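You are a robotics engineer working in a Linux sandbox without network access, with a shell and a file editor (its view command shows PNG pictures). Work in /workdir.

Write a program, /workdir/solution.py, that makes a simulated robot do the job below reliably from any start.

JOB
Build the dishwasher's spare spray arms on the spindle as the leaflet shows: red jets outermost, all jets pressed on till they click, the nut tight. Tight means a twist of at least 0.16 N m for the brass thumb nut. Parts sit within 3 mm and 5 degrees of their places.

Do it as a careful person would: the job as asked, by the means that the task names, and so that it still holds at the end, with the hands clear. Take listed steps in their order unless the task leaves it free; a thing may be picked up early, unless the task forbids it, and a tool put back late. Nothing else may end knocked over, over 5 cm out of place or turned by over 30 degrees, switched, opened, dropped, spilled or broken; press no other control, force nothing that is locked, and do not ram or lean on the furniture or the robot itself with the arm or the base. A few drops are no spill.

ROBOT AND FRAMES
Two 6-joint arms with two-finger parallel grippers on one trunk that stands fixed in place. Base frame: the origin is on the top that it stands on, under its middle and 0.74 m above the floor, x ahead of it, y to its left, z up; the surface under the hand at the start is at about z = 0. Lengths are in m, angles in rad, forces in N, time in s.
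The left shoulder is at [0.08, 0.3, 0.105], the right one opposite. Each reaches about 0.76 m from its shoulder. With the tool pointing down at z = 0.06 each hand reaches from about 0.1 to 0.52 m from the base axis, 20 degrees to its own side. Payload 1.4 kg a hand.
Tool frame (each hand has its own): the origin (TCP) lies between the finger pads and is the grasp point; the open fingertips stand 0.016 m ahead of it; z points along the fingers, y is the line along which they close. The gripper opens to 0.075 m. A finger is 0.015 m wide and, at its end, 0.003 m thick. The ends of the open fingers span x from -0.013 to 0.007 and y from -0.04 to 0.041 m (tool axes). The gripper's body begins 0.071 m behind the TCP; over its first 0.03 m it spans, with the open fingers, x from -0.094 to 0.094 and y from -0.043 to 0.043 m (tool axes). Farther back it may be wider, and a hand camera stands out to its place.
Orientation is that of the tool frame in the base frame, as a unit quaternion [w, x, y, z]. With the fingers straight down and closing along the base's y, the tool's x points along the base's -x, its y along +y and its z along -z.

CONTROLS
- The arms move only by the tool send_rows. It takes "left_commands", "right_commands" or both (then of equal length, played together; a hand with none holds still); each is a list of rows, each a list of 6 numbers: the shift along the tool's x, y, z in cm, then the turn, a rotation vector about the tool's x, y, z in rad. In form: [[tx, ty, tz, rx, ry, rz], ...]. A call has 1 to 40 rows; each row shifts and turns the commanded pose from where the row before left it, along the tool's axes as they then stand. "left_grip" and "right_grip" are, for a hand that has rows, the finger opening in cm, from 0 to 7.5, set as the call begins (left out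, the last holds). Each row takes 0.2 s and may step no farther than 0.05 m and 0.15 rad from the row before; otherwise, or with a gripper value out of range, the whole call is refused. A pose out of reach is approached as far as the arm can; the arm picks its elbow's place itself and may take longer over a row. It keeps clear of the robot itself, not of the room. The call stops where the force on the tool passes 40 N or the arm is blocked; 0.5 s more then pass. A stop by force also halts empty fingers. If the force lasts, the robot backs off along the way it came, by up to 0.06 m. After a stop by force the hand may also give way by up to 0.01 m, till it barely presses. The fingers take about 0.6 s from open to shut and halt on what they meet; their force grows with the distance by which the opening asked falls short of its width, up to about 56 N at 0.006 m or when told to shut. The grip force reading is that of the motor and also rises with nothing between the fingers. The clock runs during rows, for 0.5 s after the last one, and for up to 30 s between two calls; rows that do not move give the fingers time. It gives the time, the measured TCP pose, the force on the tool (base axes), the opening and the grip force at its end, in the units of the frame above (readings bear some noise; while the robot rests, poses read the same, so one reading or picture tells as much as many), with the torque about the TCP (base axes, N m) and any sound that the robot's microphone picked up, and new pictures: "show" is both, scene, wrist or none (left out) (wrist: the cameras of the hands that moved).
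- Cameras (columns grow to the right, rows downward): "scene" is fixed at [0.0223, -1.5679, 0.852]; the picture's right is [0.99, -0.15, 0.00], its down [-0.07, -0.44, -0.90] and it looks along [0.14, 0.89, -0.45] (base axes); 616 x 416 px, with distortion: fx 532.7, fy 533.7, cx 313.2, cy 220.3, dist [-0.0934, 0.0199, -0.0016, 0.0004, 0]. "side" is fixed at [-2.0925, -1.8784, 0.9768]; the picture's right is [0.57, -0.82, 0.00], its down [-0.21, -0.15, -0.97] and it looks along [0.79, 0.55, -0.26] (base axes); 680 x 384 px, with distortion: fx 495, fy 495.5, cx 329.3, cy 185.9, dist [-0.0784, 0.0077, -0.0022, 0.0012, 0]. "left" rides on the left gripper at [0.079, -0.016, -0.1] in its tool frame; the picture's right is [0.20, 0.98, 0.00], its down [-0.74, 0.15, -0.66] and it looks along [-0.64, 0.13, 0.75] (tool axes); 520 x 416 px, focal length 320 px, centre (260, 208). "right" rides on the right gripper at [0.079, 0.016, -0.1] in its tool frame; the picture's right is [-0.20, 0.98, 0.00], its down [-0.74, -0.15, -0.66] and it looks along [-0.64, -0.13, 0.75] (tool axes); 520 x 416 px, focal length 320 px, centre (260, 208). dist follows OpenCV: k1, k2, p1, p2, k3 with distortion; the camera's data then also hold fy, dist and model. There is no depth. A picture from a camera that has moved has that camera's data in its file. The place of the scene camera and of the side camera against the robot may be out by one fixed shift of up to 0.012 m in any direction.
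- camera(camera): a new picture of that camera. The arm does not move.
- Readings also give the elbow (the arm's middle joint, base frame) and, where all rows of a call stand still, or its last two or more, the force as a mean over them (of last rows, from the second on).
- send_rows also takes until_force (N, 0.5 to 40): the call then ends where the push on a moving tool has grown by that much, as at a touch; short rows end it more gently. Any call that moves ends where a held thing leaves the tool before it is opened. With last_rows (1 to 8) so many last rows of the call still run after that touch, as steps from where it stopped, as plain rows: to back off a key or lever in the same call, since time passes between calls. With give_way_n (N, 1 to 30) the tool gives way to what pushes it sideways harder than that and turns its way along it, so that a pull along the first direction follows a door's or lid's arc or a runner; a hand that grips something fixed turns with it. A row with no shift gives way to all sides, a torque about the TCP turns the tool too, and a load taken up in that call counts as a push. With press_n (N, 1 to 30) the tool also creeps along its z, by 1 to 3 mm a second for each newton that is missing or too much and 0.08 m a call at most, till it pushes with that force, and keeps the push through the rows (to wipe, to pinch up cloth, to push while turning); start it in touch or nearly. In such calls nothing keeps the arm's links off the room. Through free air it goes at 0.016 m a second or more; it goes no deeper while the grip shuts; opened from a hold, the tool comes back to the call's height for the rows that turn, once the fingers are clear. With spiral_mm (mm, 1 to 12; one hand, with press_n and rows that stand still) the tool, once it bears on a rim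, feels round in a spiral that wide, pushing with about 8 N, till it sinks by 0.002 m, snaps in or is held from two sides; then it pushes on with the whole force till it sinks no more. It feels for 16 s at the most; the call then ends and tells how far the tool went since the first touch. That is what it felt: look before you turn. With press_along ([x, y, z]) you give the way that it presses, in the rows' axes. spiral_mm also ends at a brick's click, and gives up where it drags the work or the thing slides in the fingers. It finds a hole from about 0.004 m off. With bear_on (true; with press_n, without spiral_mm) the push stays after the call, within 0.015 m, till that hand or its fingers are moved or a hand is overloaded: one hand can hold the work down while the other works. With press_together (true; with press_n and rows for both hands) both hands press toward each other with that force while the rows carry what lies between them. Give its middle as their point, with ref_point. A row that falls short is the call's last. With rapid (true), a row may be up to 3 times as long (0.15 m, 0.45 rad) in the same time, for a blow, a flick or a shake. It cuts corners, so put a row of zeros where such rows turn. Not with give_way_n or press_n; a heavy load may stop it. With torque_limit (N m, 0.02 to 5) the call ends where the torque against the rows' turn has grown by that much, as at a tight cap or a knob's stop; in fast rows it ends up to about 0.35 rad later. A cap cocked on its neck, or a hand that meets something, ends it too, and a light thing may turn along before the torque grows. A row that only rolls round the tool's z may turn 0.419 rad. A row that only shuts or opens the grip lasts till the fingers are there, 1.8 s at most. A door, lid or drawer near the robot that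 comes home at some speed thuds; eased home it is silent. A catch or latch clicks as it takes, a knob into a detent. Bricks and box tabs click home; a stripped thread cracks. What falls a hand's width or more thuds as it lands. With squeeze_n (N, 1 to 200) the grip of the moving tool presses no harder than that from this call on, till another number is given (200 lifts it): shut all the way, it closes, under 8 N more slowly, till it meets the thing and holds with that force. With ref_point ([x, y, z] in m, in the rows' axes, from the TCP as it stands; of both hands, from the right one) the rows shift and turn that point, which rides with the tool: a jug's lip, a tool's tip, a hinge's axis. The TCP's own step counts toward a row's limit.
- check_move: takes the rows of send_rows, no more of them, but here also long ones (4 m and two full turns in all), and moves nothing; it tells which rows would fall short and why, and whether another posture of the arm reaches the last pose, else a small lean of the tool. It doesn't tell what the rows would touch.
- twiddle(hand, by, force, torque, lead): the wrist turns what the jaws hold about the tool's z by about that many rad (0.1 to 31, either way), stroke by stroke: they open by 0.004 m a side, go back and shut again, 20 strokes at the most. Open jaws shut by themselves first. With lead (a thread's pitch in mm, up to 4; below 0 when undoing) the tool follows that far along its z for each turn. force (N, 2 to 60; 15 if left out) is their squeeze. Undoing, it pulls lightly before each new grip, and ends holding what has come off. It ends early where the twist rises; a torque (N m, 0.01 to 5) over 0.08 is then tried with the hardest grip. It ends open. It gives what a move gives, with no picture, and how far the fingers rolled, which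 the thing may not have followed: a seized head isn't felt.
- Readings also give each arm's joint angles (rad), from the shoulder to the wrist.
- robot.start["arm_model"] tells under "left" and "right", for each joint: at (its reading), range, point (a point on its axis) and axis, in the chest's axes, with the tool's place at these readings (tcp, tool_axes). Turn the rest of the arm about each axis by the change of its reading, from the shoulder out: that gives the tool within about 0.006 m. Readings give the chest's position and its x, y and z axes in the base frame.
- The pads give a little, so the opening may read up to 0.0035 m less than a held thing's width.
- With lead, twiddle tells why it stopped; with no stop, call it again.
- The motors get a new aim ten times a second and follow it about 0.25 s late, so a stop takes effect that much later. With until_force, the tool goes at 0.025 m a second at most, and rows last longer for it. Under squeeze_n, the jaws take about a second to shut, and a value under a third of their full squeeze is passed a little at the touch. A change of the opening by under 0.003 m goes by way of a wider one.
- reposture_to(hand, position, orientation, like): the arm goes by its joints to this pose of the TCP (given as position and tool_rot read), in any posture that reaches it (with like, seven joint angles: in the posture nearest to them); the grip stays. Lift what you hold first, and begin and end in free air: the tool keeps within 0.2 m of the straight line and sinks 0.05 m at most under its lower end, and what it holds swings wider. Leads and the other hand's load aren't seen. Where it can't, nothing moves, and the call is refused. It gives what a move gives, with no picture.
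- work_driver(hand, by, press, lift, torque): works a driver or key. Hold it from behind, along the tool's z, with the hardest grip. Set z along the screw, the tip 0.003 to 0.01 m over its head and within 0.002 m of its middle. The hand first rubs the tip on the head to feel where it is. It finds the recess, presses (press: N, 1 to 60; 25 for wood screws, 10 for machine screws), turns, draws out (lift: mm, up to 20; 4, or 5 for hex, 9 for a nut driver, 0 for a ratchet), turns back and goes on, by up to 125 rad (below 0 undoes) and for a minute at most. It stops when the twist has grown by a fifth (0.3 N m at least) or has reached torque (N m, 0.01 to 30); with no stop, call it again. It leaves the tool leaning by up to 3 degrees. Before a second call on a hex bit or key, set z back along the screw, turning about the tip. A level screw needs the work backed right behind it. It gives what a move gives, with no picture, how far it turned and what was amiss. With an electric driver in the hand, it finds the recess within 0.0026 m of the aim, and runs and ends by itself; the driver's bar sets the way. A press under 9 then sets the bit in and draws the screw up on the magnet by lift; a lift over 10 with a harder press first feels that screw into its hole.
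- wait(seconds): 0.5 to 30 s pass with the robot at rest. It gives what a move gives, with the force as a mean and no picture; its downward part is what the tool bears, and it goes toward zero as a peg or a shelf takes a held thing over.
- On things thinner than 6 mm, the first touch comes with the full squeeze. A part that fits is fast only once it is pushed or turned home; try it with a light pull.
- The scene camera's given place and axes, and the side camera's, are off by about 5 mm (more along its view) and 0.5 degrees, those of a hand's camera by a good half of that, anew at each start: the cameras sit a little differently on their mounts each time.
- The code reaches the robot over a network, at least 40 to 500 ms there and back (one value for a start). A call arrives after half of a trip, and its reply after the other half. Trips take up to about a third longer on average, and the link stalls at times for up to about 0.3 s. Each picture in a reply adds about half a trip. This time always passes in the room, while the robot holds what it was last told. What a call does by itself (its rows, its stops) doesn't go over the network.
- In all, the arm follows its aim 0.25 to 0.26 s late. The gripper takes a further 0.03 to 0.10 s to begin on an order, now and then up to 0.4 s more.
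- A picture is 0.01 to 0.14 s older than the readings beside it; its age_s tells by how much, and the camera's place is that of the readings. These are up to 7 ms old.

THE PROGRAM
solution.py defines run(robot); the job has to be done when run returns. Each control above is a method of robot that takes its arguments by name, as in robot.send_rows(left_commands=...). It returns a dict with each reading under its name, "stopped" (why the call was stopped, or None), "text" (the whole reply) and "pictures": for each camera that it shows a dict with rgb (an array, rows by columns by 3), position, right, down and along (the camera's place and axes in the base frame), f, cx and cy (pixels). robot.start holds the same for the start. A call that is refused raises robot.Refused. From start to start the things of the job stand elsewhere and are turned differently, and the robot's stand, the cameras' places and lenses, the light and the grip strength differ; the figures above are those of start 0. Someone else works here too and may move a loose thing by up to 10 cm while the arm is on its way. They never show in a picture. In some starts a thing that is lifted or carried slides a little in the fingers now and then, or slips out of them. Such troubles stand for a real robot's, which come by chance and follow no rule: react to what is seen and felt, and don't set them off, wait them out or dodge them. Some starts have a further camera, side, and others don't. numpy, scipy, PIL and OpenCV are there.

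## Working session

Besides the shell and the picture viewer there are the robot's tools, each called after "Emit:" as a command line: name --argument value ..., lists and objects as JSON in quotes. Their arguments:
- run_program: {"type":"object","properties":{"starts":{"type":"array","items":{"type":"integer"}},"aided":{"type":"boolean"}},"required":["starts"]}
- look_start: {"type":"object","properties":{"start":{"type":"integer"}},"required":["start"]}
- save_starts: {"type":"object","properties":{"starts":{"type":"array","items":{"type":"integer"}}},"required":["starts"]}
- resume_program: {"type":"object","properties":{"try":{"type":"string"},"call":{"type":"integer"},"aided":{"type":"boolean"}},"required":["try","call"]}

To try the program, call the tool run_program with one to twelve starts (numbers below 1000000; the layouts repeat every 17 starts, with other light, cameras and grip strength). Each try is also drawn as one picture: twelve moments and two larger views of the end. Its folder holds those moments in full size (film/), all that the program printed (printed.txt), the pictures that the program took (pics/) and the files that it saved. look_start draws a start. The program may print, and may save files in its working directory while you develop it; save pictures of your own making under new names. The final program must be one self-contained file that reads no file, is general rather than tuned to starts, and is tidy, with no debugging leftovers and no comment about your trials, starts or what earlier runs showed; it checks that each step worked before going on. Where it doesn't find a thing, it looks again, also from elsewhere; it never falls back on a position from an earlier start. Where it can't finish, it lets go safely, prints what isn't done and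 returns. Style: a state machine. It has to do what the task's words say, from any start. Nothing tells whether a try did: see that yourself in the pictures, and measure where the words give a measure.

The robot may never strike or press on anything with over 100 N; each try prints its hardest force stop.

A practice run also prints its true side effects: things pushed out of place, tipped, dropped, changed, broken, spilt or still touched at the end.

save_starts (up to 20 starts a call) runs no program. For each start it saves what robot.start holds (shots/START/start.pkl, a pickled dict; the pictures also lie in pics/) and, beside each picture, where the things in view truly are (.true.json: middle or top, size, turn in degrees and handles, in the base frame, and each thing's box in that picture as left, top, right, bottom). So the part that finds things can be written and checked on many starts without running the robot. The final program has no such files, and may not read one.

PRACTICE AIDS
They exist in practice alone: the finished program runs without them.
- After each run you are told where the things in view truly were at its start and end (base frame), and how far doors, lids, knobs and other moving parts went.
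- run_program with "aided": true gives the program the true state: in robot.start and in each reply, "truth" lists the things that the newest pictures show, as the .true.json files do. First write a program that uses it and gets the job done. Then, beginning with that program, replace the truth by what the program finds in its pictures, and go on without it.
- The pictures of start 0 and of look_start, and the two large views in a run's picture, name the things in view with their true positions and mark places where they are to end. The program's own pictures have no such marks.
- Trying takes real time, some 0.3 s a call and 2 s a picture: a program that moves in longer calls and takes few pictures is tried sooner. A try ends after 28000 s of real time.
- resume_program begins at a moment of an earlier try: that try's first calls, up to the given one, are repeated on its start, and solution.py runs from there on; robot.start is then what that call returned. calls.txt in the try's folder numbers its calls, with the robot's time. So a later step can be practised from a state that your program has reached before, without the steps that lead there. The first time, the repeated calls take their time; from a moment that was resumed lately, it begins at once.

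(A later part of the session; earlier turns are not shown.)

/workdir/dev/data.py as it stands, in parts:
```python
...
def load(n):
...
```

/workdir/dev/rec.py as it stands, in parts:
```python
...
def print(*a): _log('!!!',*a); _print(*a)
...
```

```bash
cd /workdir && grep -n -B14 -A3 '!!!' runs/025_start4/log.txt | cut -c1-210 | head -190; tail -32 runs/025_start4/log.txt | cut -c1-210
```

```text
75-      settle #110 z 37 miss [-1.6 -0.8 -5.9] sag [ -3. -20.   6.  -6.  -5.  -1.]
76-      settle #113 z 23 miss [ 0.6  0.4 -0.2] sag [ -4. -20.   9.  -5.  -4.   1.]
77-      held #114 shift [-2.3  0.3  0.7] foot [-0.   0.3 21.3] w 12.1 true-believed [0.1 0.6 1.4] tilt 0 yaw -14.0
78-#114 t=412 cpu=62 CARRY
79-      look #117 spindle [] arms [] new []
80-      held #117 shift [-0. -0.  0.] foot [-0.   0.3 21.3] w 12.1 true-believed [0.6 1.  0.6] tilt 1 yaw -14.0
81-#117 t=421 cpu=63 PUT_DOWN
82-      settle #118 z 31 miss [ 0.8 -0.6  2.5] sag [ -1. -10.  11.  -7.  -1.   2.]
83-      settle #120 z 23 miss [-0.2  0.7 -0.1] sag [-2. -5.  6. -8.  1. -2.]
84-      look #122 spindle [] arms [] new [('yellow rinse jet', array([ 261.8, -130.2,   18. ]))]
85-#122 t=439 cpu=64 CHOOSE
86-   plan yellow rinse jet left cost 1.4 tilt 0.30 open 28 at [497.8  52.1  18. ] yaw 300 -> [237.9 -57.6   3. ] aside
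87-#122 t=439 cpu=67 FETCH
88-      look #125 spindle [] arms [] new []
89:!!! the yellow rinse jet isn't where it was
90-    true-believed [-186.9 -161.1    0.5] tilt 0 yaw 164.0
91-#125 t=451 cpu=68 CHOOSE
92-   plan yellow rinse jet left cost 1.4 tilt 0.30 open 28 at [498.   54.1  18. ] yaw 300 -> [237.9 -57.6   3. ] aside
93-#125 t=451 cpu=70 FETCH
94-      look #128 spindle [] arms [] new []
95-    true-believed [-186.9 -163.1    0.5] tilt 0 yaw 164.0
96-#128 t=459 cpu=70 GRASP
97-      settle #130 z 37 miss [ 0.8 -1.7  3.7] sag [ -3. -15.  -1.  -0.  -7.  -4.]
98-      settle #133 z 23 miss [ 0.2 -0.9  2.3] sag [-8. -7.  9. -5. -9. -5.]
99:!!! the fingers didn't get the yellow rinse jet
100-      look #136 spindle [] arms [] new []
101-#136 t=485 cpu=71 CHOOSE
102-   plan wide wash arm left cost 0.4 tilt 0.30 open 58 at [257.5 212.   29. ] yaw 271 -> [388.4  40.3  38. ] 
--
240-#293 t=1028 cpu=99 CHECK_STACK
241-      look #293 spindle [(array([-1.2,  0.7]), 0.82)] arms [('wide', 269.2, [(-91.0, 0)])] new []
242-#293 t=1028 cpu=99 CHOOSE
243-   plan thin rinse arm right cost 0.6 tilt 0.45 open 46 at [ 207.8 -202.2   20.7] yaw 357 -> [388.5  40.   80. ] 
244-#293 t=1028 cpu=100 FETCH
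245-      look #296 spindle [] arms [('wide', 268.1, [(-91.0, 0)])] new []
246-    true-believed [1.1 0.1 2.2] tilt 1 yaw -179.0
247-#296 t=1041 cpu=101 GRASP
248-      settle #298 z 43 miss [-1.6  1.3 -0.6] sag [-10.  -1.  -0.  -5.   4. -16.]
249-      settle #299 z 25 miss [-0.2  0.8 -0.4] sag [-12.  -3.  -1.  -3.   5. -17.]
250-      held #300 shift [ 1.  -0.1 -0.5] foot [ 5.2 -0.1 23.4] w 31.2 true-believed [ 2.6 -0.3  1.6] tilt 1 yaw -179.0
251-#300 t=1056 cpu=101 CARRY
252-      look #303 spindle [] arms [('wide', 270.1, [(-91.0, 0)])] new []
253-      held #303 shift None foot [ 5.2 -0.1 23.4] w 30.9 true-believed [ 1.2  0.2 -0.1] tilt 17 yaw -175.0
254:!!! the thin rinse arm has shifted in the fingers
255-#303 t=1066 cpu=102 FIND_SPOT
256-#303 t=1066 cpu=102 CARRY
257-      look #306 spindle [] arms [] new []
--
314-#372 t=1313 cpu=114 CHOOSE
315-   plan yellow rinse jet left cost 1.0 tilt 0.45 open 28 at [ 309.8 -108.6   18.3] yaw 300 -> [449.4  38.6  92. ] 
316-#372 t=1313 cpu=115 FETCH
317-      look #374 spindle [] arms [('wide', 268.2, [(-91.0, 0)])] new []
318-    true-believed [ 1.3 -0.4  0.2] tilt 0 yaw 164.0
319-#374 t=1321 cpu=116 GRASP
320-      settle #376 z 38 miss [-1.   0.2  1.3] sag [-6. 12. -9. -0. -2. -3.]
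321-      settle #379 z 24 miss [-0.7  1.7 -3.3] sag [ -7.   2. -11.   5.  -6.  -3.]
322-      held #380 shift [-3.   0.6  1.4] foot [-2.6  0.6 20.5] w 12.6 true-believed [-0.3  2.1 -0.1] tilt 0 yaw 164.0
323-#380 t=1343 cpu=116 CARRY
324-      look #383 spindle [(array([-1.4, -1. ]), 0.65)] arms [('thin', -2.9, [(-1.0, 0)])] new []
325-      held #383 shift [ 0.2  0.3 -0.1] foot [-2.5  0.8 20.4] w 12.6 true-believed [-1.3  0.1  0.4] tilt 1 yaw -136.0
326-#383 t=1353 cpu=117 PRESS
327-      settle #386 z 120 miss [0.9 0.5 0.4] sag [ -0.  -5. -11.   2.   2.   1.]
328:!!! the yellow rinse jet didn't click
329-#394 t=1383 cpu=117 CARRY
330-      look #397 spindle [(array([-2.5,  0.3]), 0.67)] arms [('thin', -3.0, [(-3.0, 0)])] new []
331-      held #397 shift [ 0.  -0.2 -0. ] foot [-2.4  0.7 20.4] w 12.6 true-believed [-2.   0.2  1. ] tilt 1 yaw -151.0
332-#397 t=1389 cpu=118 PRESS
333-      settle #400 z 120 miss [-0.6  0.2 -0.6] sag [ -6.  -9. -11.   2.  -4.  -3.]
334:!!! the yellow rinse jet didn't click
335-#408 t=1419 cpu=118 FIND_SPOT
336-#408 t=1419 cpu=118 CARRY
337-      look #411 spindle [] arms [('wide', 311.7, [(-91.0, 0)]), ('thin', -0.9, [(-3.0, 0)])] new []
--
349-      settle #419 z 37 miss [0.8 0.7 2.7] sag [-5.  6. -2. -3. -5. -5.]
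350-      settle #422 z 23 miss [-0.4 -0.1 -1.8] sag [-6.  6. -3. -3. -9. -3.]
351-      held #423 shift [-2.3  0.4  1.1] foot [ 0.3  0.4 20.6] w 12.8 true-believed [0.5 0.8 0.1] tilt 0 yaw -13.0
352-#423 t=1470 cpu=121 CARRY
353-      look #426 spindle [(array([-2.9, -1.5]), 0.65)] arms [('thin', -5.0, [(-3.0, 0)])] new []
354-      held #426 shift [ 0.   0.2 -0. ] foot [ 0.3  0.6 20.6] w 12.8 true-believed [-0.1  0.8  0.5] tilt 1 yaw 61.0
355-#426 t=1480 cpu=122 PRESS
356-      settle #429 z 122 miss [ 1.5  0.9 -0.6] sag [-1. -2. -9. -1. -4. -1.]
357-      #433 HEARD snap STOP None
358-      look #436 spindle [] arms [('thin', -4.8, [(-5.0, 0)])] new []
359-#436 t=1508 cpu=122 CHOOSE
360-   plan yellow rinse jet left cost 1.1 tilt 0.45 open 28 at [ 309.3 -116.9   18. ] yaw 300 -> [500.   30.5  92. ] 
361-#436 t=1508 cpu=123 FETCH
362-      look #438 spindle [] arms [('wide', 268.8, [(-91.0, 0)])] new []
363:!!! the yellow rinse jet isn't where it was
364-    true-believed [ 17.7 161.9  90.5] tilt 0 yaw 136.0
365-#438 t=1516 cpu=124 CHOOSE
366-   plan yellow rinse jet left cost 1.1 tilt 0.45 open 28 at [231.4 -12.9  18. ] yaw 330 -> [500.   30.5  92. ] 
367-#438 t=1516 cpu=124 FETCH
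368-      look #440 spindle [] arms [('wide', 266.6, [(-91.0, 0)]), ('thin', -7.9, [(-5.0, 0)])] new []
369:!!! the yellow rinse jet isn't where it was
370-    true-believed [46.6 62.9 90.5] tilt 0 yaw 151.0
371-#440 t=1523 cpu=125 CHOOSE
372-   plan yellow rinse jet left cost 1.1 tilt 0.45 open 28 at [236.9 115.5  18. ] yaw 15 -> [499.3  24.4  92. ] 
--
394-#466 t=1607 cpu=130 CHOOSE
395-   plan brass thumb nut right cost 1.1 tilt 0.45 open 45 at [ 423.1 -134.5   17.9] yaw 120 -> [388.4  39.8 100. ] 
396-#466 t=1607 cpu=131 FETCH
397-      look #469 spindle [] arms [('wide', 269.3, [(-91.0, 0)]), ('thin', -1.0, [(0.0, 0)])] new []
398-    true-believed [1.1 0.5 0.6] tilt 0 yaw -92.0
399-#469 t=1624 cpu=132 GRASP
400-      settle #471 z 37 miss [ 0.6 -1.8  0.8] sag [ 5.  9. -2. -1. -9. -5.]
401-      settle #473 z 25 miss [-0.2  0.1 -1.4] sag [  6.  13. -12.   6.  -8.  -7.]
402-      held #474 shift [ 2.1 -0.1 -1. ] foot [ 5.6 -0.1 20.4] w 31.1 true-believed [ 1.4  1.8 -0.1] tilt 1 yaw -92.0
403-#474 t=1642 cpu=132 CARRY
404-      look #477 spindle [(array([-0.2, -1. ]), 0.76)] arms [('thin', -0.6, [(0.0, 0)])] new []
405-      held #477 shift [-0.3  0.1  0.1] foot [ 5.3 -0.  20.6] w 31.1 true-believed [ 0.4  0.1 -1.6] tilt 2 yaw -121.0
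406-#477 t=1651 cpu=132 START_NUT
407-      settle #480 z 136 miss [-1.6 -0.1 -2.5] sag [ -3.   0. -10.   2.   4. -10.]
408:!!! the thread didn't take the nut
409-      settle #484 z 145 miss [ 1.6 -2.7  0.8] sag [  1.   6. -17.   6.   4.  -6.]
410-#484 t=1677 cpu=133 CARRY
411-      look #487 spindle [(array([ 0.2, -1.1]), 0.75)] arms [('thin', -0.4, [(0.0, 0)])] new []
--
428-      regrip #518 z 102.4 [-0.8  0.4  0.6] twist before [-0.2, 0.01, 0.09]
429-      regrip #520 z 102.1 [ 0.5  0.5 -1.1] twist before [-0.26, 0.07, 0.08]
430-      regrip #522 z 101.8 [-0.4  1.1  0.7] twist before [-0.25, 0.07, 0.11]
431-      regrip #524 z 101.5 [-0.2 -0.1  0.2] twist before [-0.31, 0.04, 0.12]
432-      regrip #526 z 101.2 [ 0.6 -1.6  0.2] twist before [-0.27, 0.09, 0.11]
433-      regrip #528 z 100.9 [1.3 1.7 0.4] twist before [-0.33, 0.09, 0.13]
434-      regrip #530 z 100.6 [-1.4 -0.3 -1.1] twist before [-0.15, -0.02, 0.06]
435-      regrip #532 z 100.3 [-0.5 -1.6 -0.6] twist before [-0.25, 0.1, 0.15]
436-      regrip #534 z 100.0 [0.  0.4 0.9] twist before [-0.27, 0.06, 0.07]
437-      regrip #536 z 100.0 [-1.  -0.8 -1.5] twist before [-0.14, -0.05, 0.12]
438-      regrip #538 z 100.0 [-0.5 -0.2 -0.2] twist before [-0.03, -0.05, 0.09]
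439-      regrip #540 z 100.0 [1.1 0.4 0.7] twist before [-0.12, 0.05, 0.09]
440-      regrip #542 z 100.0 [0.1 0.5 0. ] twist before [0.06, 0.01, 0.16]
441-      #543 HEARD None STOP stopped in row 20 (right hand): the held thing left the tool; the commanded pose is now the measured one
442:!!! stopped: stopped in row 20 (right hand): the held thing left the tool; the commanded pose is now the measured one
443-#543 t=1917 cpu=134 RECOVER
444-      look #545 spindle [(array([ 0.9, -0.4]), 0.67)] arms [('thin', -1.0, [(0.0, 0)])] new []
445-#545 t=1922 cpu=135 CHOOSE
446-#545 t=1922 cpu=135 INSPECT
447-      look #547 spindle [(array([-1.3,  0.4]), 0.7)] arms [('wide', 269.2, [(-91.0, 0)]), ('thin', -0.6, [(0.0, 0)])] new []
448:!!! not done: tightening the nut
      regrip #496 z 105.9 [-0.2  1.9  0.7] twist before [0.05, -0.07, 0.1]
      regrip #498 z 105.6 [0.4 0.9 0.8] twist before [-0.16, 0.04, 0.11]
      regrip #500 z 105.3 [ 0.1  0.7 -0.1] twist before [-0.17, 0.0, 0.12]
      regrip #502 z 104.9 [ 0.6  0.6 -1.3] twist before [-0.16, 0.01, 0.14]
      regrip #504 z 104.6 [-0.4  0.2  0.7] twist before [-0.05, 0.04, 0.1]
      regrip #506 z 104.3 [-0.3 -1.   0.2] twist before [-0.08, 0.03, 0.08]
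      regrip #508 z 104.0 [-0.2  0.9 -1.1] twist before [-0.15, 0.03, 0.11]
      regrip #510 z 103.7 [-1.3 -0.3  1.1] twist before [-0.13, 0.05, 0.1]
      regrip #512 z 103.4 [-0.6  0.3 -0.8] twist before [-0.12, 0.02, 0.16]
      regrip #514 z 103.1 [-0.4 -0.2 -1.6] twist before [-0.05, 0.04, 0.1]
      regrip #516 z 102.8 [ 1.1 -0.1 -0.1] twist before [0.01, 0.02, 0.11]
      regrip #518 z 102.4 [-0.8  0.4  0.6] twist before [-0.2, 0.01, 0.09]
      regrip #520 z 102.1 [ 0.5  0.5 -1.1] twist before [-0.26, 0.07, 0.08]
      regrip #522 z 101.8 [-0.4  1.1  0.7] twist before [-0.25, 0.07, 0.11]
      regrip #524 z 101.5 [-0.2 -0.1  0.2] twist before [-0.31, 0.04, 0.12]
      regrip #526 z 101.2 [ 0.6 -1.6  0.2] twist before [-0.27, 0.09, 0.11]
      regrip #528 z 100.9 [1.3 1.7 0.4] twist before [-0.33, 0.09, 0.13]
      regrip #530 z 100.6 [-1.4 -0.3 -1.1] twist before [-0.15, -0.02, 0.06]
      regrip #532 z 100.3 [-0.5 -1.6 -0.6] twist before [-0.25, 0.1, 0.15]
      regrip #534 z 100.0 [0.  0.4 0.9] twist before [-0.27, 0.06, 0.07]
      regrip #536 z 100.0 [-1.  -0.8 -1.5] twist before [-0.14, -0.05, 0.12]
      regrip #538 z 100.0 [-0.5 -0.2 -0.2] twist before [-0.03, -0.05, 0.09]
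      regrip #540 z 100.0 [1.1 0.4 0.7] twist before [-0.12, 0.05, 0.09]
      regrip #542 z 100.0 [0.1 0.5 0. ] twist before [0.06, 0.01, 0.16]
      #543 HEARD None STOP stopped in row 20 (right hand): the held thing left the tool; the commanded pose is now the measured one
!!! stopped: stopped in row 20 (right hand): the held thing left the tool; the commanded pose is now the measured one
#543 t=1917 cpu=134 RECOVER
      look #545 spindle [(array([ 0.9, -0.4]), 0.67)] arms [('thin', -1.0, [(0.0, 0)])] new []
#545 t=1922 cpu=135 CHOOSE
#545 t=1922 cpu=135 INSPECT
      look #547 spindle [(array([-1.3,  0.4]), 0.7)] arms [('wide', 269.2, [(-91.0, 0)]), ('thin', -0.6, [(0.0, 0)])] new []
!!! not done: tightening the nut
```

```bash
cd /workdir && grep -n -B9 -A1 '!!!' runs/025_start9/log.txt | grep -v settle | cut -c1-200 | head -90; ls runs/025_start4/pics | sed -n '38,200p' | tr '\n' ' '
```

```text
35-      held #74 shift [-0.  -0.1  0. ] foot [ 0.7  0.2 20.8] w 16.5 true-believed [-3.  -0.2  1.4] tilt 1 yaw -3.0
36-#74 t=278 cpu=41 PUT_DOWN
39-      look #78 spindle [] arms [] new [('red drive jet', array([ 238.3, -106.5,   18. ]))]
40-#78 t=293 cpu=41 CHOOSE
41-   plan brass thumb nut left cost 0.9 tilt 0.30 open 45 at [297.8 -47.2  18. ] yaw 300 -> [238.9  95.3   3. ] aside
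42-#78 t=293 cpu=46 FETCH
43-      look #82 spindle [(array([1.6, 1.5]), 0.85)] arms [] new []
44:!!! the brass thumb nut isn't where it was
45-    true-believed [-51.7  56.1   0.5] tilt 0 yaw -87.0
--
146-#183 t=687 cpu=68 GRASP
149-      held #187 shift [-0.2 -0.1  0. ] foot [ 1.7 -0.1 21.7] w 17.0 true-believed [-3.4 -0.5  0.3] tilt 0 yaw -4.0
150-#187 t=702 cpu=68 CARRY
151-      look #190 spindle [] arms [] new []
152-      held #190 shift [ 0.1 -0.1 -0. ] foot [ 1.7 -0.1 21.6] w 17.0 true-believed [-1.8  0.3  0.3] tilt 1 yaw -18.0
153-#190 t=712 cpu=69 PRESS
155:!!! the red drive jet didn't click
156-#201 t=742 cpu=69 CARRY
--
245-#302 t=1112 cpu=85 GRASP
248-      held #305 shift [-2.1  0.2  1. ] foot [ 1.8  0.2 23.2] w 12.2 true-believed [-4.2 -3.2  1.5] tilt 0 yaw 135.0
249-#305 t=1123 cpu=85 CARRY
250-      look #308 spindle [(array([-1. ,  0.2]), 0.69)] arms [('thin', 0.8, [(180.0, 0)])] new []
251-      held #308 shift [ 0.1  0.  -0. ] foot [ 1.9  0.2 23.2] w 12.2 true-believed [-5.2  0.3  1.8] tilt 1 yaw 75.0
252-#308 t=1134 cpu=85 PRESS
254:!!! the yellow rinse jet didn't click
255-#319 t=1166 cpu=86 CARRY
256-      look #322 spindle [(array([-1.2, -0.3]), 0.63)] arms [('thin', 0.9, [(-179.0, 0)])] new []
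257-      held #322 shift [-0.1  0.   0. ] foot [ 1.8  0.3 23.2] w 12.2 true-believed [-5.9  1.2  1.6] tilt 1 yaw 75.0
258-#322 t=1172 cpu=86 PRESS
260:!!! the yellow rinse jet didn't click
261-#333 t=1204 cpu=86 FIND_SPOT
--
274-#345 t=1244 cpu=90 GRASP
277-      held #348 shift [-2.   0.3  1. ] foot [ 1.4  0.3 22. ] w 12.5 true-believed [-2.6 -4.7  1.3] tilt 1 yaw 151.0
278-#348 t=1255 cpu=90 CARRY
279-      look #351 spindle [(array([-1.1, -0.4]), 0.64)] arms [('thin', 2.1, [(-178.0, 0)])] new []
280-      held #351 shift [ 0.2  0.1 -0.1] foot [ 1.6  0.3 21.9] w 12.5 true-believed [-5.7  1.2  2. ] tilt 2 yaw 77.0
281-#351 t=1266 cpu=91 PRESS
283:!!! the yellow rinse jet didn't click
284-#362 t=1298 cpu=91 CARRY
--
296-#378 t=1344 cpu=94 GRASP
299-      held #381 shift [-5.5  0.2  3.7] foot [-0.5  0.2 25.1] w 12.3 true-believed [-6.9  0.7  1.6] tilt 0 yaw -171.0
300-#381 t=1356 cpu=94 CARRY
301-      look #384 spindle [] arms [('thin', 7.2, [(-173.0, 0)])] new []
302-      held #384 shift [-0.3 -0.1  0.2] foot [-0.8  0.1 25.3] w 12.3 true-believed [-7.8  0.7  1.2] tilt 1 yaw -171.0
303-#384 t=1366 cpu=95 PRESS
305:!!! the yellow rinse jet didn't click
306-#395 t=1397 cpu=95 CARRY
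307-      look #398 spindle [] arms [('thin', 9.1, [(-171.0, 0)])] new []
308-      held #398 shift [-0.1  0.   0. ] foot [-0.9  0.1 25.3] w 12.3 true-believed [-7.8  1.4  1.5] tilt 1 yaw -170.0
309-#398 t=1404 cpu=95 PRESS
311:!!! the yellow rinse jet didn't click
312-#408 t=1431 cpu=96 FIND_SPOT
--
332-#428 t=1503 cpu=101 GRASP
335-      held #432 shift [-4.9 -0.2  2.4] foot [-1.3 -0.2 24.6] w 12.3 true-believed [-3.7 -6.5  2.5] tilt 1 yaw -97.0
336-#432 t=1518 cpu=101 CARRY
337-      look #435 spindle [] arms [('thin', 1.1, [(-179.0, 0)])] new []
338-      held #435 shift [ 0.2  0.1 -0.1] foot [-1.1 -0.  24.5] w 12.3 true-believed [-7.6  0.1  2.2] tilt 1 yaw -172.0
339-#435 t=1528 cpu=101 PRESS
341:!!! the yellow rinse jet didn't click
342-#446 t=1560 cpu=102 CARRY
343-      look #449 spindle [] arms [('thin', 1.9, [(-178.0, 0)])] new []
344-      held #449 shift [ 0.  0. -0.] foot [-1.  -0.  24.5] w 12.3 true-believed [-8.4  0.6  2.5] tilt 1 yaw -172.0
345-#449 t=1567 cpu=102 PRESS
347:!!! the yellow rinse jet didn't click
348-#460 t=1599 cpu=103 FIND_SPOT
--
361-#471 t=1634 cpu=105 GRASP
364-      held #476 shift [-2.2  0.1  1.1] foot [-0.   0.1 20.8] w 12.3 true-believed [-3.9 -4.3  2.4] tilt 0 yaw -93.0
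365-#476 t=1653 cpu=105 CARRY
366-      look #479 spindle [] arms [('thin', 6.3, [(-174.0, 0)])] new []
367-      held #479 shift [ 0.1  0.  -0. ] foot [ 0.1  0.1 20.7] w 12.3 true-believed [-6.8 -0.   1.9] tilt 1 yaw -168.0
368-#479 t=1663 cpu=106 PRESS
370:!!! the yellow rinse jet didn't click
371-#489 t=1692 cpu=106 CARRY
372-      look #492 spindle [] arms [('thin', 7.4, [(-173.0, 0)])] new []
373-      held #492 shift [-0.  0.  0.] foot [ 0.   0.1 20.7] w 12.2 true-believed [-7.   0.5  1.3] tilt 1 yaw -168.0
374-#492 t=1699 cpu=107 PRESS
376:!!! the yellow rinse jet didn't click
377-#503 t=1732 cpu=107 FIND_SPOT
--
390-#514 t=1766 cpu=110 GRASP
393-      held #519 shift [-3.1  0.3  1.5] foot [-0.4  0.3 21.5] w 12.3 true-believed [-3.3 -5.3  2.4] tilt 1 yaw -91.0
394-#519 t=1785 cpu=110 CARRY
395-      look #522 spindle [] arms [('thin', 8.8, [(-171.0, 0)])] new []
396-      held #522 shift [ 0.1  0.  -0.1] foot [-0.3  0.3 21.4] w 12.3 true-believed [-7.  -0.1  1.6] tilt 2 yaw -165.0
397-#522 t=1795 cpu=111 PRESS
027_right.png 028_right.json 028_right.png 030_right.json 030_right.png 031_right.json 031_right.png 033_right.json 033_right.png 034_left.json 034_left.png 036_left.json 036_left.png 037_left.json 037_left.png 039_left.json 039_left.png 040_left.json 040_left.png 042_left.json 042_left.png 043_left.json 043_left.png 045_left.json 045_left.png 046_left.json 046_left.png 047_left.json 047_left.png 049_left.json 049_left.png 050_left.json 050_left.png 051_left.json 051_left.png 053_left.json 053_left.png 054_left.json 054_left.png 055_left.json 055_left.png 057_left.json 057_left.png 058_left.json 058_left.png 059_left.json 059_left.png 063_left.json 063_left.png 068_left.json 068_left.png 073_left.json 073_left.png 083_left.json 083_left.png 086_left.json 086_left.png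 092_left.json 092_left.png 095_left.json 095_left.png 100_left.json 100_left.png 106_right.json 106_right.png 112_right.json 112_right.png 115_right.json 115_right.png 120_right.json 120_right.png 125_left.json 125_left.png 129_left.json 129_left.png 132_left.json 132_left.png 138_left.json 138_left.png 141_left.json 141_left.png 148_left.json 148_left.png 152_left.json 152_left.png 158_left.json 158_left.png 161_left.json 161_left.png 164_left.json 164_left.png 171_left.json 171_left.png 173_left.json 173_left.png 176_left.json 176_left.png 180_left.json 180_left.png 184_left.json 184_left.png 195_left.json 195_left.png 197_left.json 197_left.png 203_left.json 203_left.png 206_left.json 206_left.png 215_left.json 215_left.png 217_left.json 217_left.png 222_left.json 222_left.png 225_left.json 225_left.png 235_left.json 235_left.png 237_left.json 237_left.png 241_left.json 241_left.png 244_left.json 244_left.png 253_left.json 253_left.png 256_right.json 256_right.png 260_right.json 260_right.png 263_right.json 263_right.png 275_right.json 275_right.png 277_right.json 277_right.png 282_right.json 282_right.png 285_right.json 285_right.png 295_right.json 295_right.png 298_left.json 298_left.png 303_left.json 303_left.png 306_left.json 306_left.png 315_left.json 315_left.png 319_right.json 319_right.png 326_right.json 326_right.png 329_left.json 329_left.png 333_left.json 333_left.png 336_left.json 336_left.png 344_left.json 344_left.png 
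```

```bash
cd /workdir && grep -E 'plan|true-bel|look' runs/025_start9/log.txt | cut -c1-170 | head -120
```

```text
   plan slide ring left cost 0.9 tilt 0.45 open 48 at [454.  255.6  11.9] yaw 0 -> [389.3 -59.7  29. ] 
      look #45 spindle [] arms [] new []
    true-believed [ 0.3 -0.8  0.6] tilt 0 yaw 77.0
      held #48 shift [ 0.2 -0.3 -0.1] foot [ 1.9 -0.3 19.2] w 32.0 true-believed [ 0.3 -1.9  0.7] tilt 0 yaw 76.0
      look #51 spindle [(array([1. , 1.9]), 0.7)] arms [] new []
      held #51 shift [-0.4  0.2  0.2] foot [ 1.5 -0.1 19.4] w 32.0 true-believed [-1.4 -2.8 -0.3] tilt 1 yaw 31.0
      look #63 spindle [] arms [] new []
      look #65 spindle [(array([-0.1, -0.6]), 0.9)] arms [] new []
   plan red drive jet right cost 1.1 tilt 0.30 open 32 at [382.4  13.7  18.1] yaw 75 -> [ 238.9 -104.7    3. ] aside
      look #67 spindle [(array([ 2. , -1.3]), 0.76)] arms [] new []
    true-believed [-0.6  0.3  0.4] tilt 0 yaw 24.0
      held #71 shift [-0.7  0.3  0.2] foot [ 0.7  0.3 20.8] w 16.5 true-believed [-2.6 -1.3  0.9] tilt 0 yaw 27.0
      look #74 spindle [] arms [] new []
      held #74 shift [-0.  -0.1  0. ] foot [ 0.7  0.2 20.8] w 16.5 true-believed [-3.  -0.2  1.4] tilt 1 yaw -3.0
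      look #78 spindle [] arms [] new [('red drive jet', array([ 238.3, -106.5,   18. ]))]
   plan brass thumb nut left cost 0.9 tilt 0.30 open 45 at [297.8 -47.2  18. ] yaw 300 -> [238.9  95.3   3. ] aside
      look #82 spindle [(array([1.6, 1.5]), 0.85)] arms [] new []
    true-believed [-51.7  56.1   0.5] tilt 0 yaw -87.0
      look #84 spindle [(array([ 0.1, -0.7]), 0.89)] arms [] new [('yellow rinse jet', array([262. ,   3.4,  18. ]))]
      look #85 spindle [(array([-0.7, -0.8]), 0.82)] arms [] new []
      look #87 spindle [] arms [] new []
      look #88 spindle [(array([0.5, 0.5]), 0.73)] arms [] new [('brass thumb nut', array([246.3,   9.7,  18. ]))]
   plan wide wash arm right cost 0.5 tilt 0.45 open 58 at [139.7  75.7  26. ] yaw 84 -> [389.  -59.4  38. ] 
      look #90 spindle [] arms [] new []
    true-believed [-0.1 -0.6 -0.1] tilt 0 yaw -96.0
      held #96 shift [-0.6  0.1  0.3] foot [ 5.4  0.1 25. ] w 43.3 true-believed [-3.3 -2.8  1. ] tilt 0 yaw -96.0
      look #99 spindle [] arms [] new []
      held #99 shift [-0.   0.1  0. ] foot [ 5.4  0.2 25. ] w 43.3 true-believed [-2.1 -2.7  1.3] tilt 2 yaw -91.0
      look #108 spindle [(array([ 0.5, -0.7]), 0.75)] arms [('wide', 88.7, [(-91.0, 0)])] new []
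   plan blue wash jet right cost 0.7 tilt 0.30 open 32 at [317.   88.6  18. ] yaw 75 -> [ 387.1 -152.5   56. ] 
      look #110 spindle [] arms [('wide', 88.5, [(-91.0, 0)])] new []
    true-believed [-0.1 -0.6  0.5] tilt 0 yaw -45.0
      held #115 shift [-1.3  0.1  0.4] foot [ 0.1  0.1 20.1] w 17.0 true-believed [-2.6 -2.8  1.5] tilt 0 yaw -46.0
      look #118 spindle [(array([-1.7, -0.6]), 0.8)] arms [('wide', 89.7, [(-91.0, 0)])] new []
      held #118 shift [-0.1  0.1  0. ] foot [ 0.   0.2 20.1] w 17.0 true-believed [-1.9 -3.4  2.1] tilt 0 yaw -31.0
      look #124 spindle [(array([ 0.1, -0.3]), 0.83)] arms [('wide', 90.5, [(-90.0, 0)])] new []
   plan blue wash jet left cost 0.9 tilt 0.45 open 32 at [505.5  83.4  18. ] yaw 330 -> [388.9  -4.5  56. ] 
      look #127 spindle [] arms [] new []
    true-believed [-0.7 -0.7  0.6] tilt 0 yaw 117.0
      held #131 shift [-0.7 -0.1  0.3] foot [ 2.8 -0.1 22.1] w 16.7 true-believed [-1.9 -0.5  0.9] tilt 0 yaw 117.0
      look #134 spindle [(array([0.3, 1.6]), 0.65)] arms [('wide', 89.2, [(-90.0, 0)])] new [('red drive jet', array([ 506.5, -130.9,   18. ]))]
      held #134 shift [-0.7  0.2  0.3] foot [ 2.1  0.1 22.4] w 16.7 true-believed [-2.   1.7  1.3] tilt 1 yaw 57.0
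      look #143 spindle [(array([0.3, 0.7]), 0.73)] arms [('wide', 86.4, [(-92.0, 0)])] new []
   plan blue wash jet right cost 1.1 tilt 0.45 open 32 at [508.3 -82.5  18. ] yaw 60 -> [ 386.2 -114.1   56. ] 
      look #146 spindle [] arms [] new []
    true-believed [-1.4 -1.4  0.5] tilt 0 yaw -112.0
      held #150 shift [-2.7  0.3  1.3] foot [ 1.1  0.3 22.5] w 16.8 true-believed [-3.  -5.4  1.5] tilt 0 yaw -111.0
      look #153 spindle [] arms [('wide', 87.8, [(-92.0, 0)])] new []
      held #153 shift [ 0.1 -0.  -0.1] foot [ 1.3  0.2 22.5] w 16.8 true-believed [-1.2 -6.   2.2] tilt 1 yaw -81.0
      look #162 spindle [(array([-0.1,  0.2]), 0.69)] arms [('wide', 88.3, [(-90.0, 0)])] new []
   plan blue wash jet left cost 1.4 tilt 0.30 open 32 at [530.2 220.8  17.3] yaw 270 -> [392.3  33.6  56. ] 
      look #165 spindle [] arms [('wide', 90.0, [(-90.0, 0)])] new []
    true-believed [-3.8 -0.8  0.2] tilt 18 yaw 12.0
      held #169 shift [-2.3  0.8  0.7] foot [-0.3  0.8 22.3] w 16.8 true-believed [-2.7  0.9  0.4] tilt 4 yaw 11.0
      look #172 spindle [] arms [('wide', 88.4, [(-90.0, 0)])] new []
      held #172 shift [ 0.1 -0.2 -0. ] foot [-0.2  0.6 22.3] w 16.8 true-believed [-2.6  0.2  0.7] tilt 5 yaw 10.0
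      look #181 spindle [(array([0.2, 0.7]), 0.75)] arms [('wide', 86.5, [(-93.0, 0)])] new []
   plan red drive jet left cost 0.7 tilt 0.30 open 32 at [ 238.1 -105.1   18.1] yaw 300 -> [397.8  71.4  56. ] 
      look #183 spindle [] arms [('wide', 89.6, [(-93.0, 0)])] new [('yellow rinse jet', array([ 175.2, -272.2,   15. ]))]
    true-believed [-1.2 -1.   0.5] tilt 0 yaw -3.0
      held #187 shift [-0.2 -0.1  0. ] foot [ 1.7 -0.1 21.7] w 17.0 true-believed [-3.4 -0.5  0.3] tilt 0 yaw -4.0
      look #190 spindle [] arms [] new []
      held #190 shift [ 0.1 -0.1 -0. ] foot [ 1.7 -0.1 21.6] w 17.0 true-believed [-1.8  0.3  0.3] tilt 1 yaw -18.0
      look #204 spindle [(array([ 0.2, -0.3]), 0.78)] arms [('wide', 85.4, [(-94.0, 0)])] new []
      held #204 shift [-0.1 -0.   0. ] foot [ 1.6 -0.2 21.7] w 17.0 true-believed [-1.2 -0.4  0.6] tilt 0 yaw -34.0
      look #213 spindle [(array([0.6, 1. ]), 0.78)] arms [('wide', 84.2, [(-95.0, 0)])] new []
   plan red drive jet right cost 0.9 tilt 0.45 open 32 at [ 501.3 -124.6   18. ] yaw 60 -> [ 376.6 -189.7   56. ] 
      look #216 spindle [] arms [] new []
    true-believed [-1.4 -1.4  0.5] tilt 0 yaw 40.0
      held #221 shift [-3.   0.   1.4] foot [ 0.2  0.  21.5] w 16.7 true-believed [-4.  -5.   1.9] tilt 0 yaw 42.0
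      look #224 spindle [] arms [('wide', 85.4, [(-95.0, 0)])] new []
      held #224 shift [ 0.1 -0.1 -0.1] foot [ 0.3 -0.  21.4] w 16.7 true-believed [-2.9 -4.6  2.3] tilt 1 yaw 57.0
      look #233 spindle [] arms [('wide', 84.9, [(-96.0, 0)])] new []
      look #236 spindle [(array([0.5, 0.8]), 0.76)] arms [('wide', 83.4, [(-96.0, 0)])] new []
      look #242 spindle [(array([-0.2, -0.4]), 0.8)] arms [('wide', 89.1, [(-91.0, 0)])] new []
   plan spacer bush right cost 0.9 tilt 0.30 open 39 at [ 504.9 -365.1   19.1] yaw 285 -> [389.8 -59.3  64. ] 
      look #245 spindle [] arms [] new []
    true-believed [-1.5 -0.8 -0.2] tilt 0 yaw 35.0
      held #250 shift [-4.1  0.4  1.3] foot [-0.8  0.4 20.2] w 24.5 true-believed [-0.9  1.5 -0. ] tilt 0 yaw 35.0
      look #253 spindle [(array([-0.2, -0.4]), 0.75)] arms [('wide', 89.2, [(-91.0, 0)])] new []
      held #253 shift [-0.2  0.2  0.1] foot [-1.   0.6 20.3] w 24.5 true-believed [-1.9 -0.6  1.2] tilt 1 yaw 139.0
      look #262 spindle [(array([-0.1, -1.2]), 0.81)] arms [('wide', 88.6, [(-91.0, 0)])] new []
   plan thin rinse arm right cost 0.5 tilt 0.45 open 46 at [ 508.6 -309.1   22.9] yaw 3 -> [389.7 -59.5  80. ] 
      look #264 spindle [] arms [] new []
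    true-believed [-0.4 -0.8  0.2] tilt 0 yaw -177.0
      held #268 shift [ 1.4  1.2 -0.7] foot [ 5.1  1.2 21.5] w 31.5 true-believed [ 0.4 -0.6  1. ] tilt 0 yaw -177.0
      look #271 spindle [] arms [('wide', 89.6, [(-91.0, 0)])] new []
      held #271 shift [ 0.3  0.  -0.1] foot [ 5.3  1.2 21.4] w 31.5 true-believed [1.2 1.1 0.9] tilt 2 yaw -178.0
      look #282 spindle [(array([-1.2, -2.1]), 0.68)] arms [('wide', 88.7, [(-91.0, 0)]), ('thin', 0.3, [(-178.0, 0)])] new []
   plan yellow rinse jet right cost 0.8 tilt 0.30 open 28 at [ 233.1 -302.7   18.1] yaw 315 -> [328.7 -59.9  92. ] 
      look #284 spindle [] arms [] new []
    true-believed [-2.  -0.2  0.4] tilt 0 yaw 158.0
      held #288 shift [-4.4  0.5  1.3] foot [-1.8  0.5 22. ] w 12.2 true-believed [-2.6  2.4  1.8] tilt 0 yaw 153.0
      look #291 spindle [] arms [('wide', 89.4, [(-91.0, 0)]), ('thin', 1.7, [(-178.0, 0)])] new []
      held #291 shift [-0. -0.  0.] foot [-1.8  0.4 22. ] w 12.2 true-believed [-4.1  0.4  1.7] tilt 1 yaw -163.0
      look #300 spindle [(array([-1.3,  0.2]), 0.61)] arms [('wide', 89.4, [(-91.0, 0)]), ('thin', 0.2, [(180.0, 0)])] new []
   plan yellow rinse jet right cost 1.3 tilt 0.45 open 28 at [ 368.1 -236.4   18.1] yaw 60 -> [450.6 -59.4  92. ] 
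      look #302 spindle [] arms [('wide', 88.5, [(-91.0, 0)]), ('thin', 1.3, [(180.0, 0)])] new []
    true-believed [-1.2 -0.4  0.5] tilt 0 yaw 134.0
      held #305 shift [-2.1  0.2  1. ] foot [ 1.8  0.2 23.2] w 12.2 true-believed [-4.2 -3.2  1.5] tilt 0 yaw 135.0
      look #308 spindle [(array([-1. ,  0.2]), 0.69)] arms [('thin', 0.8, [(180.0, 0)])] new []
      held #308 shift [ 0.1  0.  -0. ] foot [ 1.9  0.2 23.2] w 12.2 true-believed [-5.2  0.3  1.8] tilt 1 yaw 75.0
      look #322 spindle [(array([-1.2, -0.3]), 0.63)] arms [('thin', 0.9, [(-179.0, 0)])] new []
      held #322 shift [-0.1  0.   0. ] foot [ 1.8  0.3 23.2] w 12.2 true-believed [-5.9  1.2  1.6] tilt 1 yaw 75.0
      look #336 spindle [] arms [] new []
      held #336 shift [-0.2 -0.   0.1] foot [ 1.6  0.3 23.3] w 12.2 true-believed [-2.6 -4.4  1.5] tilt 1 yaw 150.0
      look #342 spindle [] arms [] new [('yellow rinse jet', array([240.3,  93.2,  18. ]))]
   plan yellow rinse jet right cost 0.9 tilt 0.45 open 28 at [240.3  93.2  18. ] yaw 75 -> [450.5 -58.6  92. ] 
      look #345 spindle [] arms [] new []
    true-believed [-1.4 -0.7  0.5] tilt 0 yaw 150.0
      held #348 shift [-2.   0.3  1. ] foot [ 1.4  0.3 22. ] w 12.5 true-believed [-2.6 -4.7  1.3] tilt 1 yaw 151.0
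      look #351 spindle [(array([-1.1, -0.4]), 0.64)] arms [('thin', 2.1, [(-178.0, 0)])] new []
      held #351 shift [ 0.2  0.1 -0.1] foot [ 1.6  0.3 21.9] w 12.5 true-believed [-5.7  1.2  2. ] tilt 2 yaw 77.0
      look #365 spindle [(array([-0.7, -0.5]), 0.63)] arms [('thin', 4.5, [(-175.0, 0)])] new []
      held #365 shift [-0.   0.1  0. ] foot [ 1.6  0.4 21.9] w 12.5 true-believed [-5.5  0.8  1.4] tilt 1 yaw 76.0
      look #376 spindle [] arms [('thin', 7.2, [(-173.0, 0)])] new []
   plan yellow rinse jet right cost 1.4 tilt 0.60 open 28 at [ 341.2 -170.3   18.2] yaw 0 -> [500.4 -45.5  92. ] 
      look #378 spindle [] arms [('wide', 90.9, [(-91.0, 0)])] new []
    true-believed [-1.2 -0.6  0.3] tilt 0 yaw -174.0
      held #381 shift [-5.5  0.2  3.7] foot [-0.5  0.2 25.1] w 12.3 true-believed [-6.9  0.7  1.6] tilt 0 yaw -171.0
```

```bash
cd /workdir && cat dev/refcal.py dev/ev_survey.py; head -20 runs/025_start9/calls.txt; ls runs/025_start9/pics | head -12; python3 - <<'E'
import pickle
log=pickle.load(open('runs/025_start9/calls.pkl','rb'))
print(log[45][2])
E
cat runs/025_start9/pics/046_left.json 2>/dev/null | head -30
```

```text
"""reference calibrations from the true jet places"""
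import sys; sys.path.insert(0,'dev')
from data import *
from scipy.optimize import least_squares
NAME={S.RING:'ring',S.WIDE:'wide',S.BUSH:'bush',S.THIN:'thin',S.NUT:'nut',S.BLUE:'blue',S.RED:'red',S.YELLOW:'yellow',S.SPINDLE:'spindle'}
if __name__=='__main__':
  TIP={(d[0],d[1]):d[3] for d in pickle.load(open('dev/tips.pkl','rb'))}; out={}; OLD=pickle.load(open('dev/ref.pkl','rb'))
  for n in range(17):
    H,shots=load(n); T=[t for t in truth(n) if t[0] in('blue','red','yellow') and t[3]==0]; P=np.array([t[1] for t in T])
    for side,h in H.items():
        h.error=OLD[n,side]
        for rep in (1,):
            Q=[];UV=[];NM=[]
            for s in shots:
                if s.hand is h:
                    for k,u,c in S.find_jets(s.prepare()): Q.append(s.joints);UV.append(u);NM.append([NAME[k]!=t[0] for t in T])
                    s.forget()
            Q,UV,NM=map(np.array,(Q,UV,NM))
            def proj(x,PP):
                p,R=h.camera(Q,x); X=np.einsum('nkj,nji->nki',PP-p[:,None],R); return X[...,:2]/X[...,2:]*319.7+[259.5,207.5]
            def tip(x):
                c,R=h.camera_in_tool(x); X=(S.FINGERTIPS-c)@R; return (X[:,:2]/X[:,2:]*319.7+[259.5,207.5]-TIP[n,side]).ravel()
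            x=h.error.copy()
            for gate in (20,8,4):
                D=np.linalg.norm(proj(x,P[None])-UV[:,None],axis=2)+1e3*NM; J=D.argmin(1); ok=D.min(1)<gate
                r=least_squares(lambda x:np.r_[(proj(x,P[J][:,None])[:,0]-UV)[ok].ravel(),tip(x),(h.pose(h.chain.home+h.bending(h.chain.home),x)[0]-h.chain.tcp)/.003,x/S.ERROR_SPREAD*.5],x,loss='soft_l1',f_scale=gate/8,max_nfev=20,x_scale=S.ERROR_SPREAD); x=r.x
            h.error=x
        if n%6==0: print(n,side[0],ok.sum(),len(ok),np.median(np.abs(r.fun[:-25])).round(2),'tip',np.abs(tip(x)).max().round(1),'off',np.degrees(x[:6]).round(1),'base',(x[12:15]*1e3).round(),np.degrees(x[15:18]).round(1),'home',(1000*(h.pose(h.chain.home)[0]-h.chain.tcp)).round())
        out[n,side]=x
  pickle.dump(out,open('dev/ref.pkl','wb'))
import sys,time; sys.path.insert(0,'dev')
from refcal import *
for n in map(int,sys.argv[1:]):
    H,shots=load(n); T=truth(n); t0=time.time(); B=S.Bench(list(H.values())); ok=B.survey(shots); t1=time.time(); B.adjust(2); t2=time.time()
    L=B.loose()+[B.spindle]; E=[]; miss=[]; used=set(); ye=[]
    for k,p,yaw,tilt in T:
        c=[t for t in L if NAME[t.kind]==k and np.linalg.norm(t.top-p)<.02]
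        if not c: miss.append((k,p)); continue
        used.add(c[0]); E.append((p,c[0].top,tilt,k,len(c[0].sightings)))
        if c[0].kind.is_arm: ye.append(np.degrees(S.wrap(c[0].yaw-yaw,np.pi)))
    P=np.array([e[0] for e in E]); Q=np.array([e[1] for e in E]); lv=np.array([e[2]==0 for e in E]); d=Q-P
    A=np.zeros((2*lv.sum(),3)); A[::2,0]=A[1::2,1]=1; c=P[lv]-P[lv].mean(0); A[::2,2]=-c[:,1]; A[1::2,2]=c[:,0]; x=np.linalg.lstsq(A,d[lv,:2].ravel(),rcond=None)[0]; r=d[lv,:2].ravel()-A@x
    print(n,ok,'t %.1f %.2f'%(t1-t0,t2-t1),'gauge',(x[:2]*1e3).round(1),np.degrees(x[2]).round(2),'res',(1e3*r.std()).round(2),(1e3*np.abs(r).max()).round(1),'z',(1e3*np.abs(d[lv,2]).max()).round(1),'yaw',np.round(ye,1),'minsight',min(e[4] for e in E),'mat',((B.mat-B.spindle.top[:2])*1e3).ravel().round(),'MISS',miss,'EXTRA',[(NAME[t.kind],t.top.round(2),len(t.sightings),t.misses) for t in L if t not in used],flush=True)
    pickle.dump(([(NAME[t.kind],t.top,t.yaw) for t in L],B.mat,{s:h.error for s,h in H.items()}),open(f'dev/map{n}.pkl','wb'))
1 1.7 s send_rows
2 2.6 s reposture_to
3 4.3 s send_rows
4 5.2 s reposture_to
5 7.8 s send_rows
6 11.1 s send_rows
7 15.6 s send_rows
8 21.6 s send_rows
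9 26.4 s send_rows
10 30.1 s send_rows
11 33.8 s send_rows
12 35.9 s send_rows
13 38.1 s send_rows
14 40.0 s send_rows
15 42.2 s send_rows
16 44.4 s send_rows
17 47.1 s send_rows
18 49.1 s send_rows
19 51.0 s send_rows
20 53.4 s send_rows
000_left.json
000_left.png
000_right.json
000_right.png
000_scene.json
000_scene.png
000_side.json
000_side.png
007_right.json
007_right.png
009_right.json
009_right.png
{'stopped': None, 'clock': 164.8, 'left_position': [0.4479, 0.2544, 0.0586], 'left_tool_rot': [0.209, 0.01, 0.978, 0.001], 'left_contact_force': [0.1, -0.5, 0.6], 'left_wrist_torque': [-0.03, 0.04, -0.01], 'left_width': 0.048, 'left_gripper_force': 0.0, 'left_joint angles': [0.127, 0.265, 0.0, 1.801, 0.658, 1.62, 0.094], 'left_elbow': [0.1486, 0.2908, 0.361], 'right_position': [0.186, -0.458, 0.1753], 'right_tool_rot': [0.066, 0.432, 0.899, -0.032], 'right_contact_force': [1.4, -1.1, 1.4], 'right_wrist_torque': [0.04, -0.04, -0.02], 'right_width': 0.075, 'right_gripper_force': 0.0, 'right_joint angles': [-0.897, -0.211, 0.0, 1.798, 1.408, 1.573, -0.002], 'right_elbow': [0.036, -0.2727, 0.3638], "left joints allow a turn about the tool's z of": [2.269, -1.92], 'chest position': [-0.0001, -0.0, 0.1048], 'chest axes': [[1.0, 0.0, 0.0], [0.0, 1.0, 0.0], [0.0, 0.0, 1.0]], 'head pan, tilt': [-0.023, 1.014], 'truth': [{'name': 'slide ring', 'centre': [0.454, 0.255, 0.008], 'size': [0.034, 0.034, 0.009], 'yaw': 77.0, 'tilt': 0, 'foot_top_z': [0.003, 0.012]}, {'name': 'wide wash arm', 'centre': [0.14, 0.075, 0.013], 'size': [0.304, 0.044, 0.026], 'yaw': -96.0, 'tilt': 0, 'foot_top_z': [0.0, 0.026]}, {'name': 'spacer bush', 'centre': [0.503, -0.366, 0.011], 'size': [0.026, 0.026, 0.016], 'yaw': 35.0, 'tilt': 0, 'foot_top_z': [0.003, 0.019]}, {'name': 'thin rinse arm', 'centre': [0.508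, -0.31, 0.013], 'size': [0.264, 0.032, 0.02], 'yaw': -177.0, 'tilt': 0, 'foot_top_z': [0.003, 0.023]}, {'name': 'brass thumb nut', 'centre': [0.297, -0.047, 0.011], 'size': [0.032, 0.032, 0.015], 'yaw': -104.0, 'tilt': 0, 'foot_top_z': [0.003, 0.018]}, {'name': 'wash jet', 'centre': [0.317, 0.088, 0.011], 'size': [0.018, 0.018, 0.015], 'yaw': -45.0, 'tilt': 0, 'foot_top_z': [0.003, 0.018]}, {'name': 'wash jet', 'centre': [0.505, 0.083, 0.011], 'size': [0.018, 0.018, 0.015], 'yaw': 117.0, 'tilt': 0, 'foot_top_z': [0.003, 0.018]}, {'name': 'wash jet', 'centre': [0.527, 0.22, 0.01], 'size': [0.018, 0.018, 0.015], 'yaw': 12.0, 'tilt': 18, 'foot_top_z': [-0.001, 0.02]}, {'name': 'wash jet', 'centre': [0.507, -0.084, 0.011], 'size': [0.018, 0.018, 0.015], 'yaw': -112.0, 'tilt': 0, 'foot_top_z': [0.003, 0.018]}, {'name': 'drive jet', 'centre': [0.382, 0.014, 0.011], 'size': [0.018, 0.018, 0.015], 'yaw': 24.0, 'tilt': 0, 'foot_top_z': [0.003, 0.018]}, {'name': 'drive jet', 'centre': [0.5, -0.126, 0.011], 'size': [0.018, 0.018, 0.015], 'yaw': 40.0, 'tilt': 0, 'foot_top_z': [0.003, 0.018]}, {'name': 'rinse jet', 'centre': [0.367, -0.237, 0.011], 'size': [0.014, 0.014, 0.015], 'yaw': 134.0, 'tilt': 0, 'foot_top_z': [0.003, 0.018]}, {'name': 'rinse jet', 'centre': [0.34, -0.171, 0.011], 'size': [0.014, 0.014, 0.015], 'yaw': -174.0, 'tilt': 0, 'foot_top_z': [0.003, 0.018]}, {'name': 'rinse jet', 'centre': [0.231, -0.303, 0.011], 'size': [0.014, 0.014, 0.015], 'yaw': 158.0, 'tilt': 0, 'foot_top_z': [0.003, 0.018]}, {'name': 'rinse jet', 'centre': [0.169, -0.264, 0.008], 'size': [0.014, 0.014, 0.015], 'yaw': -123.0, 'tilt': 0, 'foot_top_z': [0.0, 0.015]}, {'name': 'rack tag', 'centre': [0.474, 0.353, 0.02], 'size': [0.01, 0.03, 0.025], 'yaw': -90.0, 'tilt': 0, 'foot_top_z': [0.007, 0.032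]}], 'pictures': {'left': {'position': array([0.3356, 0.239 , 0.1181]), 'right': array([-0.1644,  0.9834, -0.077 ]), 'down': array([0.4096, 0.1391, 0.9016]), 'along': array([ 0.8974,  0.1167, -0.4256]), 'f': 319.7, 'cx': 260.0, 'cy': 208.0, 'age_s': 0.037}}}
{"position": [0.2461, 0.023, 0.3568], "right": [-0.9927, 0.0879, -0.0824], "down": [0.0547, 0.9384, 0.3414], "along": [0.1073, 0.3343, -0.9363], "f": 319.7, "cx": 260.0, "cy": 208.0, "age_s": 0.036}
```

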